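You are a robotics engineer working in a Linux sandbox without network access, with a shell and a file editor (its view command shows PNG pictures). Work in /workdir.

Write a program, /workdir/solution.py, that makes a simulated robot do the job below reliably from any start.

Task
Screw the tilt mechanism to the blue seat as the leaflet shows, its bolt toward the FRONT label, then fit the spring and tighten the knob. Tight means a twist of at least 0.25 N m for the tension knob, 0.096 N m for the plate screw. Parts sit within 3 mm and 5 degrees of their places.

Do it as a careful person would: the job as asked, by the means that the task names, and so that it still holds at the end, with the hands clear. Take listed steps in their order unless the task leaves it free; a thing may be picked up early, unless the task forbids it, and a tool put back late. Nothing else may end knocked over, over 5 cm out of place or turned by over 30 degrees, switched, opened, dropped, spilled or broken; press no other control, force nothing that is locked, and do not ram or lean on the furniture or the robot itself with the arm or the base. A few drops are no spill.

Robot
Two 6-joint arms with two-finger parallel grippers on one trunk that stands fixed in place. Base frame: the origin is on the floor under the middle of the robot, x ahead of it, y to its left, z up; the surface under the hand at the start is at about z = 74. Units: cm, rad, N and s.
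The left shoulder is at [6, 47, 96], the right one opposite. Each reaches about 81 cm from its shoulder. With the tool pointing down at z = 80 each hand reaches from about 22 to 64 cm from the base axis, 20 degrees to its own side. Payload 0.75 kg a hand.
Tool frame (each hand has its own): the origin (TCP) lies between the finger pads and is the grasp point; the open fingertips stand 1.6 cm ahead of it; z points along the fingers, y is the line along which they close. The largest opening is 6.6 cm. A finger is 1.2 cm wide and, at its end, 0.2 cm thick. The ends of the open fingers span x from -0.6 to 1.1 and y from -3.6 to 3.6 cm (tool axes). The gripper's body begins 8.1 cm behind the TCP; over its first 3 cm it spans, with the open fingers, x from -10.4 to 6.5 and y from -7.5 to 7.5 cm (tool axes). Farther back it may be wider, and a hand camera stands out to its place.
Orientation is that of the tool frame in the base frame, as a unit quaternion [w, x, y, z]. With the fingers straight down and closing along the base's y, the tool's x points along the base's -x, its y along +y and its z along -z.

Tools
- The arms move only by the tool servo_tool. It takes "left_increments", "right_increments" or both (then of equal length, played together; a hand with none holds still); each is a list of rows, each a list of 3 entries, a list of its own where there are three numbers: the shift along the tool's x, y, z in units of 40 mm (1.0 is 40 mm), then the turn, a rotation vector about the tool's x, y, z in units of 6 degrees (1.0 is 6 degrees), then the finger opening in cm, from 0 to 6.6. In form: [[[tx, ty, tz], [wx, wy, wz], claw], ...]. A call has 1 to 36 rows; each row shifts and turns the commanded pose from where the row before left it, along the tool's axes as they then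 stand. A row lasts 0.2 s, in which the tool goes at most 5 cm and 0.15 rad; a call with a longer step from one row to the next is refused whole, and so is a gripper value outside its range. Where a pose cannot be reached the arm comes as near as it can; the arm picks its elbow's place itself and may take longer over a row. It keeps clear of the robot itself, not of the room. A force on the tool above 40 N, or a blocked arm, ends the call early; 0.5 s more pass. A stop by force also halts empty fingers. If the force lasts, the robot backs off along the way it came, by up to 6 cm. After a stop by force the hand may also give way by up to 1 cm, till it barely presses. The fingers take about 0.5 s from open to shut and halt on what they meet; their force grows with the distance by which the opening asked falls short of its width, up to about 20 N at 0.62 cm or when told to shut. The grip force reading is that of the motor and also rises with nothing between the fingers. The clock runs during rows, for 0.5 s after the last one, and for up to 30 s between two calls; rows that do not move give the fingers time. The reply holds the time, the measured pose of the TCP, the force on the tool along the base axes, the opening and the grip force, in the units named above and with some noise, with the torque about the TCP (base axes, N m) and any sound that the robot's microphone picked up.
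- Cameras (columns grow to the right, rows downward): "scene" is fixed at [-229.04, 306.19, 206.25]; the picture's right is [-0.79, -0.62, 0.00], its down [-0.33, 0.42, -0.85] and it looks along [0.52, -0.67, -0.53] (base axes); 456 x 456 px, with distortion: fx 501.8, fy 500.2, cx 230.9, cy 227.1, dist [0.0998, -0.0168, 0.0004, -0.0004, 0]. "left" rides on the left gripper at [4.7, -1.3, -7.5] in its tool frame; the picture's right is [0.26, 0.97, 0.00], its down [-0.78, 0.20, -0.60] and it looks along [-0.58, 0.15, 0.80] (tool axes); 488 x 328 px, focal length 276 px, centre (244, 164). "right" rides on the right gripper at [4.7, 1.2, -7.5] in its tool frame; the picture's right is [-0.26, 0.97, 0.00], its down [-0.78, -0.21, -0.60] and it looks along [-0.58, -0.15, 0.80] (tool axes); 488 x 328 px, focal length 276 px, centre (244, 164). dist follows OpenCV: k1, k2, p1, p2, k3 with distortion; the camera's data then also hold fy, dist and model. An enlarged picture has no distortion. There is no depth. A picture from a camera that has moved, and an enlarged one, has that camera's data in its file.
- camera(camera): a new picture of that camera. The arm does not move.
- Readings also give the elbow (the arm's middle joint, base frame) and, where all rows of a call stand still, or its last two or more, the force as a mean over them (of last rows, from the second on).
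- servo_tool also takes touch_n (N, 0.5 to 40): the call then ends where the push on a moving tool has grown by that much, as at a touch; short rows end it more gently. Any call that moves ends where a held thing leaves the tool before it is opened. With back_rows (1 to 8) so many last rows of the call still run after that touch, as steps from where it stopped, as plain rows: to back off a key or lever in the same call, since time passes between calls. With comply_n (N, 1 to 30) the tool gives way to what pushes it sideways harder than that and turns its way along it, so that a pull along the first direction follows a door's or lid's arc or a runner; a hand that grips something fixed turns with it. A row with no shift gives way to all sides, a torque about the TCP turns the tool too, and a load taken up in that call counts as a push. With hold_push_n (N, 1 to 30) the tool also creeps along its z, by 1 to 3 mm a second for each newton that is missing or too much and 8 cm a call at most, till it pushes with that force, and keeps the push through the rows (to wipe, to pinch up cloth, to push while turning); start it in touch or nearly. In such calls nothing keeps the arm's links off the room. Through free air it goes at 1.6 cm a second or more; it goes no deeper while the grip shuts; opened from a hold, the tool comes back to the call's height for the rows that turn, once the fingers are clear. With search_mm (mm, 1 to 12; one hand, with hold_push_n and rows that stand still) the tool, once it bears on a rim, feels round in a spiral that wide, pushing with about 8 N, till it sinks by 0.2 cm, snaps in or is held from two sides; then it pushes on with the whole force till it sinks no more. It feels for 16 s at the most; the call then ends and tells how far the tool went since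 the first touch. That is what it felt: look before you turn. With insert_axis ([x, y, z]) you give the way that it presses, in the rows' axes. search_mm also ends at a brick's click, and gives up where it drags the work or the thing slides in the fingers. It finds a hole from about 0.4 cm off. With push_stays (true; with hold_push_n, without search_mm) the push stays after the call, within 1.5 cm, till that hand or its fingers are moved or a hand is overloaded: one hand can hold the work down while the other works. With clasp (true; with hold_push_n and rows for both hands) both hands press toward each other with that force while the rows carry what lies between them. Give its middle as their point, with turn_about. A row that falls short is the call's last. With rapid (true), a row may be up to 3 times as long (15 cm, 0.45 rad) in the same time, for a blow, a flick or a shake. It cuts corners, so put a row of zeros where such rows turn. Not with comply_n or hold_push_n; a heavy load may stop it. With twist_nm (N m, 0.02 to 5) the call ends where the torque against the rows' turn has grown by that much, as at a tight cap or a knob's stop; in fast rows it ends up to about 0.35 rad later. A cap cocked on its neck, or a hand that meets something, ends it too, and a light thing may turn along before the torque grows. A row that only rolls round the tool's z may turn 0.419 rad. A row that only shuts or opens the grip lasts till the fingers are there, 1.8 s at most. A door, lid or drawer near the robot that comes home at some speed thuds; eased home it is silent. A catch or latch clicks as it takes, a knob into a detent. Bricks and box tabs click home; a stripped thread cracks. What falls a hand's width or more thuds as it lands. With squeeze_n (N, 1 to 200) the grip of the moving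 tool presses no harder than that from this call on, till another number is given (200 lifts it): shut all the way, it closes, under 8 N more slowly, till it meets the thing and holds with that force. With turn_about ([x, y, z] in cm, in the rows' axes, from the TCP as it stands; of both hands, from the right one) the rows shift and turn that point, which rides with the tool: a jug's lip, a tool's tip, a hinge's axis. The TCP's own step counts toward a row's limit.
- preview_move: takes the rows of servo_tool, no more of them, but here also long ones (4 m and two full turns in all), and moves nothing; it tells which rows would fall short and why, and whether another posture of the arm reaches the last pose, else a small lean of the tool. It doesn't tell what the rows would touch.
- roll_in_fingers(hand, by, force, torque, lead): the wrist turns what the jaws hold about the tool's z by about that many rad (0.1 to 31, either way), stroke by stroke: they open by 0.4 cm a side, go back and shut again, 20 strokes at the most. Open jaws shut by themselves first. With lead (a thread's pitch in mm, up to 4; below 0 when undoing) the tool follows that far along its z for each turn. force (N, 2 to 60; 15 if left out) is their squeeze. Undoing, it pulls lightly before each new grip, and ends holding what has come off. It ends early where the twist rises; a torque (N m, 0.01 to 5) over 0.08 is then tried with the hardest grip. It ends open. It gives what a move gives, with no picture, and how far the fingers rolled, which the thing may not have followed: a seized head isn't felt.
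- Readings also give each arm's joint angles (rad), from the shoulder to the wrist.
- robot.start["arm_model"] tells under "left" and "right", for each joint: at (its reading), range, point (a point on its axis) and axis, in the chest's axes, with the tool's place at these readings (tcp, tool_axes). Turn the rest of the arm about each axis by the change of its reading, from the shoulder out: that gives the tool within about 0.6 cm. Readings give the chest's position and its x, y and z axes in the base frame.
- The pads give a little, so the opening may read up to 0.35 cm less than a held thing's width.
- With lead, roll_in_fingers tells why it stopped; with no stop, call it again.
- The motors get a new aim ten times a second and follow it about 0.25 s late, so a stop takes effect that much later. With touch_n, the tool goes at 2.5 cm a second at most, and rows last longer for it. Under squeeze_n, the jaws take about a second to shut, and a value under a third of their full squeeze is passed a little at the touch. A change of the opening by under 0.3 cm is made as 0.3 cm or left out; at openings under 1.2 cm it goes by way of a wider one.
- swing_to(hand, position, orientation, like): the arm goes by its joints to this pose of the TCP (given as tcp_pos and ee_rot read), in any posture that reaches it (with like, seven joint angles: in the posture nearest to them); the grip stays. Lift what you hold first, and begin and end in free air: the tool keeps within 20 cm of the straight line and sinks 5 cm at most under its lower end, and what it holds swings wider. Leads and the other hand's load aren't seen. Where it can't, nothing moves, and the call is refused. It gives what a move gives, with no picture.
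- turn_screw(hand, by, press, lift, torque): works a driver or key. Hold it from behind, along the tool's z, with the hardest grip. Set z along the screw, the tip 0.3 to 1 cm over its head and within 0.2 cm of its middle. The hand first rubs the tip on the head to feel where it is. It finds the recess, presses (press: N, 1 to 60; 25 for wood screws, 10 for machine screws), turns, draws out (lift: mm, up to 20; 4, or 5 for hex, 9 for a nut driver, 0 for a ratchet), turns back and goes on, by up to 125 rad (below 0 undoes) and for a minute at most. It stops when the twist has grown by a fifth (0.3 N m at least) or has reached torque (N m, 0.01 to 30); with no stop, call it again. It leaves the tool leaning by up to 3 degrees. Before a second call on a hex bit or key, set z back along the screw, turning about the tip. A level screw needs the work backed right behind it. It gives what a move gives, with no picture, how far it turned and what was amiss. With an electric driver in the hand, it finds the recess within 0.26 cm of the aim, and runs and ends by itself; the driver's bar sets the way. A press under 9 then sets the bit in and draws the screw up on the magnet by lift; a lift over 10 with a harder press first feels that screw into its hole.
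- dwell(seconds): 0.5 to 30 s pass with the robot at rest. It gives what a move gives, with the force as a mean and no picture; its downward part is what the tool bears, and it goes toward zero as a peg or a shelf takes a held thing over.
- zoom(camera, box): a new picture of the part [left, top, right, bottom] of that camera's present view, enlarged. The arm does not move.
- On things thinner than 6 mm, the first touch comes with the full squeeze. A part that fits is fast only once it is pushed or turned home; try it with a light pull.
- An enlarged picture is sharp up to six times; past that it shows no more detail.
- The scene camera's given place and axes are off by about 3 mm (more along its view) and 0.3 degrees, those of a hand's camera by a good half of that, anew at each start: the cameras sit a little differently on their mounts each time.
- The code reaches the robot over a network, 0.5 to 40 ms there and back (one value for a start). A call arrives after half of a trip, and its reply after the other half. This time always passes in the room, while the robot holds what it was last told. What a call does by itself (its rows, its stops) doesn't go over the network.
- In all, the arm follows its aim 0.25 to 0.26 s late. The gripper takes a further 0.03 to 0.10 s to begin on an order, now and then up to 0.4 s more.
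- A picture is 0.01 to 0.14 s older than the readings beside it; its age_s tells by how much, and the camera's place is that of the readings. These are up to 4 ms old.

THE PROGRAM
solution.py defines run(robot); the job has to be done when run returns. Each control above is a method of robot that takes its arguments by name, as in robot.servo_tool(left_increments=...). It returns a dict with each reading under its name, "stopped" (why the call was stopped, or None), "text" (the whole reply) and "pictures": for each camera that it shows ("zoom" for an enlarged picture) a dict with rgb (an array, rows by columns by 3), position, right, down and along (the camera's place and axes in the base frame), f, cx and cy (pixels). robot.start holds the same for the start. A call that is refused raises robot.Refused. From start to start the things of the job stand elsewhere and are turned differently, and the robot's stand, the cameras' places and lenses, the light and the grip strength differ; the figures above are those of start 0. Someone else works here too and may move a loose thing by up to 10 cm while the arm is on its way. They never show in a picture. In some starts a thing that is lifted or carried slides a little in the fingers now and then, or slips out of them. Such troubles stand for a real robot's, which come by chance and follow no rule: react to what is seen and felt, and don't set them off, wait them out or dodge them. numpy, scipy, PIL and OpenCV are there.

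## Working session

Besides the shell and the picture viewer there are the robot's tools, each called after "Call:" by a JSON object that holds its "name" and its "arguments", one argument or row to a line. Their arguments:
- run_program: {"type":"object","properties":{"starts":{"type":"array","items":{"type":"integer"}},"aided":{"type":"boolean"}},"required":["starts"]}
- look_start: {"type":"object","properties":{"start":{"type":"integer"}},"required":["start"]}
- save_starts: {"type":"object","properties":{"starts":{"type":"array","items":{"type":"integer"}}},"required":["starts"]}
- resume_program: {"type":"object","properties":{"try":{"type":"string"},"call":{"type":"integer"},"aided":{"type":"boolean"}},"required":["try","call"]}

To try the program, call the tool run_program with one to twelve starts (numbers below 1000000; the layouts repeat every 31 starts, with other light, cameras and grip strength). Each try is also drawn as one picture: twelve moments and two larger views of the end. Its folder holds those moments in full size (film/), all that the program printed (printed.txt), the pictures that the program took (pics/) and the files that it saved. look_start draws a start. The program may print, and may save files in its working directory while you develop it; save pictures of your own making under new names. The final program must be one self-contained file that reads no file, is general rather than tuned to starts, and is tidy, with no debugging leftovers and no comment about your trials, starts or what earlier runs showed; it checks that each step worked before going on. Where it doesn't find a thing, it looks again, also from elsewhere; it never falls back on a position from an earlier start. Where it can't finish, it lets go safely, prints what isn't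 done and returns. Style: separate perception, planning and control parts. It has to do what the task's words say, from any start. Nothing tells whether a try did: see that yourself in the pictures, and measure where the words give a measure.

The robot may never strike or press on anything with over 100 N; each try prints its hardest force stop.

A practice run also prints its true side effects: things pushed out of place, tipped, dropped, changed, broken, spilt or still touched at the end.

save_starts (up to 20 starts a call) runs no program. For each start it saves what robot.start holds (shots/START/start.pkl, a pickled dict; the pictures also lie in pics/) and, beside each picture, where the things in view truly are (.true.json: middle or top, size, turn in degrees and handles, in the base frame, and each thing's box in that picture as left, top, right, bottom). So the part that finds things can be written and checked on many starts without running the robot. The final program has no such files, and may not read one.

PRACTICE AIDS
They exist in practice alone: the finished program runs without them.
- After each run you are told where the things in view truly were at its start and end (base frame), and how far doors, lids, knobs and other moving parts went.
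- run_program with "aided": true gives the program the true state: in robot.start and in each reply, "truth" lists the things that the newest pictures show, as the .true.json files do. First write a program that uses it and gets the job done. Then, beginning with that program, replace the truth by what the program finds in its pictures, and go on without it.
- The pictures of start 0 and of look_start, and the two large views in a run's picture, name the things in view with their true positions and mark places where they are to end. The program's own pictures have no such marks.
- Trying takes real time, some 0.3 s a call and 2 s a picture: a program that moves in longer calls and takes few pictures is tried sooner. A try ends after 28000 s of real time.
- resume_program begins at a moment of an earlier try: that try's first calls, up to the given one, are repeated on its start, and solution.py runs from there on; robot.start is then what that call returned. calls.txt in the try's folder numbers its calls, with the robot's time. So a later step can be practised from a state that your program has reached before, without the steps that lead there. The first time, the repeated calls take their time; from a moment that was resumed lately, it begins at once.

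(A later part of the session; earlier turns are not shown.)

```bash
cd /workdir && wc -l src/*.py && cat mk.sh final.sh ck.sh par.sh && cat src/10_geometry.py
```

```text
   248 src/10_geometry.py
   334 src/20_vision.py
   158 src/25_parts.py
   233 src/30_perception.py
   315 src/40_planning.py
   319 src/50_control.py
   191 src/60_task.py
   127 src/61_salvage.py
   203 src/62_mechanism.py
   157 src/63_screws.py
   239 src/64_driver.py
   165 src/65_bolt.py
  2689 total
#!/bin/bash
cd /workdir; cat src/[1-6]*.py dev/rec2.py "$@" > solution.py
#!/bin/bash
cd /workdir; cat src/[1-7]*.py | grep -v '^ *dbg(\|# dbg$' > solution.py; python -m pyflakes solution.py 2>/dev/null; python -c "import ast;ast.parse(open('solution.py').read())"; wc -l solution.py
#!/bin/bash
# ck.sh checkpointfile devfile
cd /workdir; cat src/[1-6]*.py dev/rec2.py $2 > solution.py
python - "$1" >> solution.py <<'P'
import sys,base64,zlib,pickle
b=open(sys.argv[1],'rb').read(); print('CKPT=%r'%base64.b64encode(zlib.compress(b))); print('call',pickle.loads(b)[0],file=sys.stderr)
P
#!/bin/bash
# par.sh name devfile runs... : embeds several checkpoints, chosen by the clock at the resume
cd /workdir; n=$1; f=$2; shift; shift; cat src/[1-6]*.py dev/rec2.py $f > solution.py
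python - $n "$@" >> solution.py <<'P'
import sys,base64,zlib,pickle
d={}
for r in sys.argv[2:]:
    b=open(f'{r}/{sys.argv[1]}.ck','rb').read(); n=pickle.loads(b)[0]; L=pickle.load(open(r+'/log.pkl','rb'))
    first=[l for l in open(r+'/o.txt') if 'checkpoint '+sys.argv[1]+' ' in l][-1].split(); t=float(first[first.index('t')+1])
    d[t]=base64.b64encode(zlib.compress(b)); print(r,'call',n,file=sys.stderr)
print('CKPT=%r'%d)
P
import itertools
import math
from collections import namedtuple

import cv2
import numpy as np
from scipy.optimize import least_squares, nnls
from scipy.spatial import ConvexHull
from scipy.spatial.transform import Rotation

# ======================================================================================
# Geometry and arm kinematics (cm, rad)
# ======================================================================================

UP = np.array([0.0, 0.0, 1.0])
DOWN = np.diag([-1.0, 1.0, -1.0])
deg = math.radians


class Failure(Exception):
    """A step could not be done."""


def rot_x(a):
    c, s = math.cos(a), math.sin(a)
    return np.array([[1.0, 0, 0], [0, c, -s], [0, s, c]])


def rot_y(a):
    c, s = math.cos(a), math.sin(a)
    return np.array([[c, 0, s], [0, 1.0, 0], [-s, 0, c]])


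def rot_z(a):
    c, s = math.cos(a), math.sin(a)
    return np.array([[c, -s, 0], [s, c, 0], [0, 0, 1.0]])


def exp_rot(v):
    return cv2.Rodrigues(np.asarray(v, float).reshape(3, 1))[0]


def log_rot(R):
    return Rotation.from_matrix(R).as_rotvec()


def nearest_rotation(M):
    u, _, vt = np.linalg.svd(M)
    return u @ vt


def unit(v):
    return np.asarray(v, float) / np.linalg.norm(v)


def norm(v):
    return float(np.linalg.norm(v))


def wrap(a, period=2 * math.pi):
    return (a + period / 2) % period - period / 2


def turn_between(a, b):
    """The shortest rotation that takes direction a to direction b."""
    a, b = unit(a), unit(b)
    axis = np.cross(a, b)
    return exp_rot(axis / max(norm(axis), 1e-12) * math.atan2(norm(axis), a @ b))


class Pose:
    """A rigid placement: x -> R x + p."""

    def __init__(self, p=(0.0, 0.0, 0.0), R=None):
        self.p = np.array(p, float)
        self.R = np.eye(3) if R is None else np.array(R, float)

    def __call__(self, points):
        return np.asarray(points, float) @ self.R.T + self.p

    def __matmul__(self, other):
        return Pose(self(other.p), self.R @ other.R)

    def inverse(self):
        return Pose(-self.R.T @ self.p, self.R.T)

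    def shifted(self, offset):
        return Pose(self.p + np.asarray(offset, float), self.R)

    def nudged(self, v):
        """Shifted by v[:3] and turned about its own origin by the rotation vector v[3:]."""
        return Pose(self.p + v[:3], exp_rot(v[3:6]) @ self.R)

    def turned_about(self, point, R):
        return Pose(point + R @ (self.p - point), R @ self.R)

    def toward(self, other, share):
        return self.nudged(np.r_[other.p - self.p, log_rot(other.R @ self.R.T)] * share)

    @property
    def yaw(self):
        return math.atan2(self.R[1, 0], self.R[0, 0])


def leaning(azimuth, lean, roll=0.0):
    """A tool orientation: leaned from straight down toward an azimuth, then rolled about its z."""
    return rot_z(azimuth) @ rot_y(-lean) @ DOWN @ rot_z(roll)


class Arm:
    """One arm. Joint vectors are motor readings; the calibration maps them to true poses."""

    LOW = np.array([-3.054, -1.815, 0.035, -3.054, -1.833, -3.054])
    HIGH = np.array([3.054, 1.222, 3.107, 3.054, 2.199, 3.054])
    # Spread of the calibration: joint zeros, shift and tilt of the base, shift and turn of the camera.
    SPREAD = np.array([0.015, 0.01, 0.01, 0.03, 0.03, 0.05, 0.15, 0.15, 0.2] + [0.006] * 2 + [0.22] * 3 + [0.003] * 3)

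    def __init__(self, name, start):
        model = start["arm_model"][name]
        points = np.array(model["point"])
        self.name = name
        self.side = 1.0 if name == "right" else -1.0
        self.shoulder = np.round(points[1] + start["chest position"], 1)
        self.upper = np.array([5.96, 0.0, 30.0])
        self.fore = 30.0
        self.hand = 19.97
        s = self.side
        self.nominal_mount = Pose([4.714, 1.25 * s, -7.51], nearest_rotation(
            [[-0.2563 * s, -0.7760, -0.5764], [0.9666, -0.2057 * s, -0.1529 * s], [0.0, -0.5963, 0.8028]]))
        self.calibrate(np.zeros(len(self.SPREAD)))

    def calibrate(self, values):
        self.values = np.array(values)
        self.zero = self.values[:6]
        tilt = exp_rot([values[9], values[10], 0.0])
        self.base = Pose(self.shoulder + values[6:9] - tilt @ self.shoulder, tilt)
        self.mount = self.nominal_mount.nudged(self.values[11:17])

    def chain(self, q):
        """Nominal tool pose, a point on each joint's axis, and the axes."""
        s = self.side
        R1 = rot_z(s * q[0])
        R2 = R1 @ rot_y(q[1])
        R3 = R2 @ rot_y(q[2])
        R4 = R3 @ rot_z(s * q[3])
        R5 = R4 @ rot_y(q[4])
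        R6 = R5 @ rot_z(s * q[5])
        elbow = self.shoulder + R2 @ self.upper
        wrist = elbow + R3[:, 2] * self.fore
        points = np.array([self.shoulder, self.shoulder, elbow, wrist, wrist, wrist])
        axes = np.array([s * UP, R1[:, 1], R1[:, 1], s * R3[:, 2], R4[:, 1], s * R5[:, 2]])
        return Pose(wrist + R6[:, 2] * self.hand, R6), points, axes

    def links(self, postures):
        """For many postures at once: true elbows, wrists and tool orientations."""
        q = np.atleast_2d(postures) + self.zero
        s = self.side
        upper = Rotation.from_euler("ZY", np.c_[s * q[:, 0], q[:, 1]]).as_matrix()
        fore = Rotation.from_euler("ZY", np.c_[s * q[:, 0], q[:, 1] + q[:, 2]]).as_matrix()
        tool = fore @ Rotation.from_euler("ZYZ", q[:, 3:] * [s, 1, s]).as_matrix()
        elbow = self.shoulder + upper @ self.upper
        return self.base(elbow), self.base(elbow + fore[:, :, 2] * self.fore), self.base.R @ tool

    def tool(self, q):
        return self.base @ self.chain(q + self.zero)[0]

    def bearing(self, point):
        """The azimuth in which a point lies from the shoulder."""
        return math.atan2(point[1] - self.shoulder[1], point[0] - self.shoulder[0])

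    def camera(self, q):
        return self.tool(q) @ self.mount

    def jacobian(self, q, point=(0.0, 0.0, 0.0)):
        pose, points, axes = self.chain(q)
        return np.vstack([np.cross(axes, pose(point) - points).T, axes.T])

    def weight(self, q):
        """The torque (N m) that the arm's own weight puts on each joint."""
        pose, points, axes = self.chain(q)
        parts = (0.3 * points[1] + 0.7 * points[2], 7.8, 2), ((points[2] + points[3]) / 2, 5.4, 3), \
            (pose([-0.5, 0, -11]), 7.4, 6)
        return sum((np.cross(place - points, -newtons * UP) * axes).sum(1) * (np.arange(6) < joints)
                   for place, newtons, joints in parts) / 100

    def joints_of(self, reply):
        """The joint readings, sharpened by the finer reading of the tool's pose."""
        q = np.delete(np.array(reply[self.name + "_joint angles"], float), 2)
        w, x, y, z = reply[self.name + "_ee_rot"]
        pose, J = self.chain(q)[0], self.jacobian(q)
        turn = log_rot(Rotation.from_quat([x, y, z, w]).as_matrix() @ pose.R.T)
        A = np.vstack([J[:3] / 0.012, J[3:] / 0.0008, np.eye(6) / 0.0006])
        b = np.r_[(reply[self.name + "_tcp_pos"] - pose.p) / 0.012, turn / 0.0008, np.zeros(6)]
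        return q + np.linalg.lstsq(A, b, rcond=None)[0]

    def postures(self, pose, margin=0.05):
        """The elbow-up joint vectors that put the tool at a true pose."""
        pose = self.base.inverse() @ pose
        d = pose.p - pose.R[:, 2] * self.hand - self.shoulder
        length, offset = norm(self.upper), math.atan2(self.upper[0], self.upper[2])
        c = (d @ d - length ** 2 - self.fore ** 2) / (2 * length * self.fore)
        if abs(c) >= 1:
            return []
        bend, pan = math.acos(c), math.atan2(d[1], d[0])
        lift = (math.atan2(math.hypot(d[0], d[1]), d[2]) - offset
                - math.atan2(self.fore * math.sin(bend), length + self.fore * c))
        M = (rot_z(pan) @ rot_y(lift + bend + offset)).T @ pose.R
        found = []
        for k in (1.0, -1.0):
            q = np.array([self.side * pan, lift, bend + offset,
                          self.side * math.atan2(k * M[1, 2], k * M[0, 2]),
                          k * math.acos(min(1.0, max(-1.0, M[2, 2]))),
                          self.side * math.atan2(k * M[2, 1], -k * M[2, 0])])
            if (q > self.LOW + margin).all() and (q < self.HIGH - margin).all():
                found.append(q - self.zero)
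        return found

    def between(self, a, b, count):
        """Postures from a to b on which the tool turns evenly about one axis; None if the wrist cannot follow."""
        path = np.linspace(a, b, count) + self.zero
        begin, end = self.chain(path[0])[0].R, self.chain(path[-1])[0].R
        tool = Rotation.from_rotvec(np.outer(np.linspace(0, 1, count), log_rot(end @ begin.T))).as_matrix() @ begin
        fore = Rotation.from_euler("ZY", np.c_[self.side * path[:, 0], path[:, 1] + path[:, 2]]).as_matrix()
        M, k = fore.transpose(0, 2, 1) @ tool, math.copysign(1.0, path[0, 4])
        path[:, 3] = self.side * np.arctan2(k * M[:, 1, 2], k * M[:, 0, 2])
        path[:, 4] = k * np.arccos(M[:, 2, 2].clip(-1, 1))
        path[:, 5] = self.side * np.arctan2(k * M[:, 2, 1], -k * M[:, 2, 0])
        path -= self.zero
        smooth = np.abs(np.diff(path, axis=0)).max() < 0.5 and norm(path[-1] - b) < 0.01
        return path if smooth and (path > self.LOW + 0.02).all() and (path < self.HIGH - 0.02).all() else None

    def without_shoulder(self, q, pose, point, swivel):
        """A posture with the shoulder's lift as in q, in which a point of the tool lies as in a pose.

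        The tool tilts as little as needed, or, with swivel, turns about the vertical instead.
        """
        weights = np.array([1.0, 1.0, 1.0, 20.0, 20.0, 0.3]) if swivel else np.array([1.0, 1.0, 1.0, 1.0, 1.0, 1.0])
        for _ in range(12):
            now = self.tool(q)
            miss = np.r_[pose(point) - now(point), log_rot(pose.R @ now.R.T)] * weights
            change = np.insert(np.linalg.lstsq(np.delete(self.jacobian(q, point), 1, 1) * weights[:, None], miss, rcond=None)[0], 1, 0.0)
            q = q + change * min(1.0, 0.1 / (np.abs(change).max() + 1e-9))
        return q

    def solve(self, pose, near, margin=0.05):
        """The posture for a pose that lies nearest to another one, or None."""
        return min(self.postures(pose, margin), key=lambda q: norm(q - near), default=None)
```

```bash
cd /workdir && cat src/20_vision.py
```

```text
# ======================================================================================
# Perception
# ======================================================================================

FOCAL = 275.5
SIZE = np.array([488.0, 328.0])


class View:
    """A picture of a hand's camera. Its place follows the arm's calibration."""

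    FINGER = np.array([(x, y, z) for xs, ys, z in (((-0.6, 0.6), (-0.05, 0.3), 1.7), ((-2.0, 2.4), (-0.05, 2.0), -2.8),
                                                   ((-2.8, 3.3), (-0.05, 2.6), -4.6), ((-2.8, 3.3), (-0.05, 2.6), -6.2))
                       for x in xs for y in ys])
    FINGER_FACES = ConvexHull(FINGER).equations

    def __init__(self, arm, q, gap, picture=None, spheres=None):
        """spheres are the centres and radii that cover the other arm."""
        self.arm = arm
        self.q = q
        self.gap = gap
        self.spheres = spheres
        self.f, self.centre = FOCAL, SIZE / 2
        self._clear = None
        if picture is not None:
            self.rgb = picture["rgb"].astype(np.float32)
            self.f, self.centre = picture["f"], np.array([picture["cx"], picture["cy"]])

    @property
    def pose(self):
        return self.arm.camera(self.q)

    def project(self, points):
        local = self.pose.inverse()(points)
        return local[..., :2] / np.maximum(local[..., 2:], 0.1) * self.f + self.centre

    def rays(self, pixels):
        flat = (np.asarray(pixels, float) - self.centre) / self.f
        return np.concatenate([flat, np.ones_like(flat[..., :1])], axis=-1) @ self.pose.R.T

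    def on_level(self, pixels, z):
        """Where the pixels' rays meet a level plane."""
        rays, eye = self.rays(pixels), self.pose.p
        return eye + rays * (z - eye[2]) / rays[..., 2:]

    def shows(self, points, border=1.0, slack=0.1):
        """Which points lie in the picture and not behind a finger or the other arm."""
        pixels = self.project(points)
        seen = ((pixels > border) & (pixels < SIZE - border)).all(-1)
        eye = self.arm.mount.p
        sight = self.arm.tool(self.q).inverse()(points) - eye
        for side in (np.array([1, 1, 1]), np.array([1, -1, 1])):
            outside = self.FINGER_FACES[:, :3] @ (eye * side - [0, self.gap / 2, 0]) + self.FINGER_FACES[:, 3] - slack
            rate = (sight * side) @ self.FINGER_FACES[:, :3].T + 1e-9
            crossing = -outside / rate
            seen &= np.where(rate < 0, crossing, 0).max(-1) > np.where(rate > 0, crossing, 1).min(-1).clip(max=1)
        if self.spheres is not None:
            sight, centres = points - self.pose.p, self.spheres[0] - self.pose.p
            along, length = sight @ centres.T, (sight ** 2).sum(-1, keepdims=True)
            share = np.clip(along / length, 0, 1)
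            seen &= ((centres ** 2).sum(1) - 2 * share * along + share ** 2 * length > self.spheres[1] ** 2).all(-1)
        return seen

    def clear(self):
        """A coarse picture of where distant things would show."""
        if self._clear is None:
            pixels = np.dstack(np.meshgrid(np.arange(2, SIZE[0], 4), np.arange(2, SIZE[1], 4)))
            self._clear = self.shows(self.pose.p + 60 * self.rays(pixels), 0, 0.3).astype(np.uint8)
        return self._clear

    def sample(self, points):
        """The colours at a grid of points in space."""
        pixels = (self.project(points) - 0.5).astype(np.float32)
        return cv2.remap(self.rgb, pixels[..., 0], pixels[..., 1], cv2.INTER_CUBIC, borderMode=cv2.BORDER_REPLICATE)

    def grain(self, point):
        """The size of a pixel at a point."""
        return norm(point - self.pose.p) / self.f


def brightness(rgb):
    return np.log(np.maximum(rgb.mean(-1), 0) + 25)


def faint(rgb):
    """Brightness, for edges of little contrast."""
    return 2.5 * brightness(rgb)


def warmth(rgb):
    """High for yellow, orange and wood; near zero for grey, black and steel."""
    return 4 * (rgb[..., 0] - rgb[..., 2]) / (np.maximum(rgb.sum(-1), 0) + 90)


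def redness(rgb):
    """High for wood; near zero for the table, grey and steel."""
    return 12 * (rgb[..., 0] - rgb[..., 1]) / (np.maximum(rgb.sum(-1), 0) + 90)


def yellowness(rgb):
    """High for the electric driver's body; low for the table and wood, near zero for the rest."""
    return (rgb[..., :2].min(-1) - rgb[..., 2]) / 120


def glitter(rgb):
    """Near 1 where the brightness changes from pixel to pixel, as on a thread or a coil; near 0 on smooth ground."""
    image = cv2.GaussianBlur(rgb.mean(-1), (0, 0), 0.7)
    rough = cv2.GaussianBlur((image - cv2.GaussianBlur(image, (0, 0), 1.5)) ** 2, (0, 0), 1.2) ** 2
    return rough / (rough + 60 * np.percentile(rough[::3, ::3], 35) + 0.3)


class Outline:
    """Points along an edge, with the directions that lead from its higher shade to its lower one.

    A wall of some depth may hang from the edge, facing outward (depth > 0) or inward (depth < 0).
    Where that wall shows, the edge to be seen is its foot. A glossy edge may be brighter on either side.
    """

    def __init__(self, points, outward, shade=brightness, depth=0.0, glossy=False, along=None):
        """along is the direction of an edge that is not level."""
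        self.points = np.array(points, float)
        self.outward = np.array(outward, float)
        self.along = np.cross(self.outward, UP) if along is None else np.array(along, float)
        self.shade = shade
        self.depth = depth
        self.glossy = glossy

    def part(self, which):
        return Outline(self.points[which], self.outward[which], self.shade, self.depth, self.glossy)

    @classmethod
    def circle(cls, centre, radius, sign=1, count=48, **options):
        """A level circle; with sign 1 the shade is higher inside."""
        angles = np.arange(count) * 2 * math.pi / count
        spokes = np.c_[np.cos(angles), np.sin(angles), np.zeros(count)]
        return cls(centre + radius * spokes, sign * spokes, **options)

    @classmethod
    def polygon(cls, corners, z, sign=1, spacing=0.3, **options):
        """A level polygon with its corners counter-clockwise."""
        points, outward = [], []
        for a, b in zip(corners, np.roll(corners, -1, axis=0)):
            count, along = max(1, round(norm(b - a) / spacing)), unit(b - a)
            points += [[*(a + (b - a) * (i + 0.5) / count), z] for i in range(count)]
            outward += [[sign * along[1], -sign * along[0], 0.0]] * count
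        return cls(points, outward, **options)

    @classmethod
    def rectangle(cls, low, high, z, **options):
        return cls.polygon(np.array([low, (high[0], low[1]), high, (low[0], high[1])], float), z, **options)

    @classmethod
    def flank(cls, a, b, radius, eye, toward, spacing=0.15, **options):
        """One side of a round bar from a to b, as it shows from an eye: the side that faces toward a direction."""
        along = unit(np.subtract(b, a))
        sight = np.cross(along, np.cross(a - eye, along))
        side, sine = unit(np.cross(along, sight)), radius / norm(sight)
        outward = side * math.copysign(math.sqrt(1 - sine ** 2), side @ toward) - unit(sight) * sine
        points = np.linspace(a, b, round(norm(np.subtract(b, a)) / spacing)) + radius * outward
        return cls(points, [outward] * len(points), along=along, **options)

    def at(self, pose, eye):
        """The edge as it shows from a point when its thing is at a pose."""
        points, outward = pose(self.points), self.outward @ pose.R.T
        wall = self.depth * ((eye - points) * outward).sum(1) > 0
        return Outline(points - np.outer(wall * abs(self.depth), pose.R[:, 2]), outward, self.shade, along=self.along @ pose.R.T)

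    def trace(self, view, reach):
        """For each point: how far outward the edge really lies, how clear it is (0 to 1), and if it is in view."""
        across = np.linalg.norm(view.project(self.points + 0.01 * self.outward) - view.project(self.points), axis=1)
        step = np.maximum(0.005 / np.maximum(across, 1e-6), reach / 30)
        marks = np.arange(-36, 37)
        offsets = step[:, None] * marks
        strip = self.shade(view.sample(self.points[:, None] + offsets[..., None] * self.outward[:, None]))
        fall = -cv2.sepFilter2D(strip, -1, np.float32([-1, -3, -4, -3, 0, 3, 4, 3, 1]) / 11, np.float32([1]))
        best = np.where(np.abs(offsets) <= np.maximum(reach, step[:, None]), fall, -9)[:, 1:-1].argmax(1) + 1
        before, peak, after = (fall[np.arange(len(best)), best + k] for k in (-1, 0, 1))
        fraction = np.clip((before - after) / np.minimum(2 * (before - 2 * peak + after), -1e-6), -1, 1)
        found = (marks[best] + fraction) * step
        shown = view.shows(self.points + found[:, None] * self.outward, 3, 0.25)
        real = (peak >= before) & (peak >= after) & shown
        return found, real * np.clip(peak / 0.15 - 0.2, 0, 1), shown


def robust_solve(A, b, weights, scale, prior):
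    """Least squares that lets go of residuals well beyond scale. Gives the solution and each row's last weight."""
    x = np.zeros(A.shape[1])
    for spread in scale * np.array([30, 10, 5, 3, 2, 1.5, 1, 1, 1]):
        w = weights / (1 + ((A @ x - b) / spread) ** 2) ** 2
        x = np.linalg.solve(A.T @ (A * w[:, None]) + np.diag((scale / np.asarray(prior)) ** 2), A.T @ (w * b))
    return x, w


def fit_outlines(views, outlines, pose, reach, free="xy", needed=0.6):
    """Moves a pose until its outlines lie on the edges in the views.

    free names what may change: x, y, z, t (turn), a and b (tilts). Gives the pose and the share of the points in
    view that fit; if less than the needed part of them is in view, the lacking ones count as misfits.
    """
    prior = [(3.0 if name in "xyz" else 0.5) if name in free else 1e-7 for name in "xyzabt"] + [0.03] * len(outlines)
    scale = max(0.02, 0.6 * min(view.grain(pose.p) for view in views))
    for share in (1.0, 0.5, 0.25):
        rows, misses, weights, in_view = [], [], [], 0
        for view, (k, outline) in itertools.product(views, enumerate(outlines)):
            placed = outline.at(pose, view.pose.p)
            found, clear, shown = placed.trace(view, max(reach * share, 2.5 * scale))
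            sight = placed.points - view.pose.p
            normal = np.cross(placed.along, sight)
            normal *= (np.sign((normal * placed.outward).sum(1)) / np.linalg.norm(normal, axis=1))[:, None]
            slant = (normal * placed.outward).sum(1)
            growth = np.zeros((len(found), len(outlines)))
            growth[:, k] = 1
            rows.append(np.c_[normal, np.cross(placed.points - pose.p, normal), growth])
            misses.append(found * slant)
            weights.append(clear)
            in_view += shown.sum()
        change, weights = robust_solve(np.vstack(rows), np.concatenate(misses), np.concatenate(weights), scale, prior)
        pose = pose.nudged(change)
    return pose, weights.sum() / max(in_view, needed * len(weights) / len(views))


class Plan:
    """A view, or an image made from it, redrawn as seen from straight above, on the level of a centre point."""

    def __init__(self, view, centre, half, step, image=None):
        cells = math.ceil(half / step)
        size, camera = (2 * cells + 1,) * 2, view.pose
        corner = centre - [cells * step, cells * step, 0]
        local = camera.R.T @ np.c_[[step, 0, 0], [0, step, 0], corner - camera.p]
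        image, spacing = view.rgb if image is None else image, step / view.grain(centre)
        if spacing > 1.3:
            image = cv2.GaussianBlur(image, (0, 0), 0.4 * spacing)

        def redrawn(source, shrink, **options):
            f, (cx, cy) = view.f / shrink, view.centre / shrink - 0.5
            return cv2.warpPerspective(source, np.array([[f, 0, cx], [0, f, cy], [0, 0, 1]]) @ local, size, **options)

        self.image = redrawn(image, 1, flags=cv2.INTER_CUBIC | cv2.WARP_INVERSE_MAP, borderMode=cv2.BORDER_REPLICATE)
        ahead = local[2, 0] * np.arange(size[0]) + local[2, 1] * np.arange(size[0])[:, None] + local[2, 2] > 1
        self.seen = ahead & (redrawn(view.clear(), 4, flags=cv2.INTER_NEAREST | cv2.WARP_INVERSE_MAP) > 0)
        self.blur = max(1.0, 0.8 * view.grain(centre) / step)

    def slopes(self, shade):
        """The direction of the shade's fall; of unit length where there is a clear edge."""
        image = cv2.GaussianBlur(shade(self.image), (0, 0), self.blur)
        gx, gy = (cv2.Sobel(image, -1, *order) * self.blur / 8 for order in ((1, 0), (0, 1)))
        size = np.sqrt(gx ** 2 + gy ** 2 + 0.035 ** 2)
        return -gx / size * self.seen, -gy / size * self.seen


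def facing(x, y, glossy):
    """A direction; for glossy edges with its angle doubled, so that opposite directions agree."""
    return (x * x - y * y, 2 * x * y) if glossy else (x, y)


def peaks(scores, yaws, centre, step, count, apart):
    """The highest scores of a plan, some cells apart, each with its pose."""
    found = []
    for _ in range(count):
        row, column = np.unravel_index(scores.argmax(), scores.shape)
        offset = (np.array([column, row]) - len(scores) // 2) * step
        found.append((float(scores[row, column]), Pose(centre + np.r_[offset, 0], rot_z(yaws[row, column]))))
        cv2.circle(scores, (int(column), int(row)), apart, -1.0, -1)
    return found


def search(views, outlines, centre, half, step, yaws=(0.0,), count=1, needed=0.6):
    """The places within half of a centre where level outlines match the views best: (score, pose) pairs."""
    rim = math.ceil(max(np.linalg.norm(o.points[:, :2], axis=1).max() for o in outlines) / step) + 1
    outlines = outlines + [Outline(o.points - abs(o.depth) * UP, o.outward, o.shade) for o in outlines if abs(o.depth) > 1]
    layers = []
    for z, shade, glossy in dict.fromkeys((o.points[0, 2], o.shade, o.glossy) for o in outlines):
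        plans = [Plan(view, centre + z * UP, half + rim * step, step) for view in views]
        own = [o for o in outlines if (o.points[0, 2], o.shade, o.glossy) == (z, shade, glossy)]
        maps = [[*facing(*plan.slopes(shade), glossy), plan.seen] for plan in plans]
        layers.append((np.vstack([o.points for o in own]), np.vstack([o.outward for o in own]), glossy,
                       np.sum(maps, axis=0, dtype=np.float32)))
    enough = 1.15 * needed * sum(len(o.points) for o in outlines) * min(len(views), 1.5)
    best = turn = None
    for yaw in yaws:
        sums = 0
        for points, outward, glossy, maps in layers:
            cells = np.round(points @ rot_z(yaw).T / step).astype(int) + rim
            kernels = np.zeros((3, 2 * rim + 1, 2 * rim + 1), np.float32)
            for kernel, values in zip(kernels, [*facing(*(outward @ rot_z(yaw).T).T[:2], glossy), 1.0]):
                np.add.at(kernel, (cells[:, 1], cells[:, 0]), values)
            sums = sums + np.array([cv2.filter2D(image, -1, kernel)[rim:-rim, rim:-rim]
                                    for image, kernel in zip(maps, kernels)])
        score = (sums[0] + sums[1]) / np.maximum(sums[2], enough)
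        turn = np.full(score.shape, yaw) if best is None else np.where(score > best, yaw, turn)
        best = score if best is None else np.maximum(best, score)
    return peaks(best, turn, centre, step, count, rim)


def resting(profile, tilt):
    """The pose of a round thing, given by rings (z, radius), that rests at a tilt with its middle over the origin."""
    z, radius = np.transpose(profile)
    lowest = (z * math.cos(tilt) - radius * math.sin(tilt)).min()
    return Pose([-math.sin(tilt) * (z.min() + z.max()) / 2, 0, -lowest], rot_y(tilt))


def silhouette(profile, pose, level, sight, step, rim):
    """The cells of a plan on a level that a round thing at a pose hides along a line of sight."""
    mask = np.zeros((2 * rim + 1,) * 2, np.uint8)
    points = np.array([pose(Outline.circle([0, 0, z], radius, count=16).points) for z, radius in profile])
    cells = np.round(16 * ((points[..., :2] - (points[..., 2:] - level) * sight[:2] / sight[2]) / step + rim))
    for pair in zip(cells, cells[1:]):
        cv2.fillConvexPoly(mask, cv2.convexHull(np.vstack(pair).astype(np.int32)), 1, shift=4)
    return mask


def search_shape(views, profile, shade, tilt, centre, half, step, yaws, count=1):
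    """The places round a point of the ground where the shade is high within a resting thing and low about it."""
    rest, (z, radius) = resting(profile, tilt), np.transpose(profile)
    level = rest([0, 0, np.average(z, weights=radius ** 2)])[2]
    rim = math.ceil((0.75 * np.ptp(z) + 1.6 * radius.max()) / step)
    plans = [Plan(view, centre + level * UP, half + rim * step, step, shade(view.rgb)) for view in views]
    images = [np.where(plan.seen, plan.image, np.float32(0.3)) for plan in plans]
    band = cv2.getStructuringElement(cv2.MORPH_ELLIPSE, (2 * round(0.55 * radius.max() / step) + 1,) * 2)
    longer = [(z.min() - 0.4 * np.ptp(z), radius.min()), (z.max() + 0.4 * np.ptp(z), radius.min())]
    best = turn = None
    for yaw in yaws:
        score, pose = 0.0, Pose(R=rot_z(yaw)) @ rest
        for view, image in zip(views, images):
            inside, line = (silhouette(rings, pose, level, view.pose.p - centre - level * UP, step, rim)
                            for rings in (profile, longer))
            around = cv2.dilate(inside, band)
            within, beside, beyond = (cv2.filter2D(image, -1, np.float32(mask) / max(mask.sum(), 8))[rim:-rim, rim:-rim]
                                      for mask in (inside, around - inside, line > around))
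            score = score + (within - np.maximum(beside, 0.7 * beyond)) / len(views)
        turn = np.full(score.shape, yaw) if best is None else np.where(score > best, yaw, turn)
        best = score if best is None else np.maximum(best, score)
    return [(score, pose @ rest) for score, pose in peaks(best, turn, centre, step, count, round(0.7 * np.ptp(z) / step))]
```

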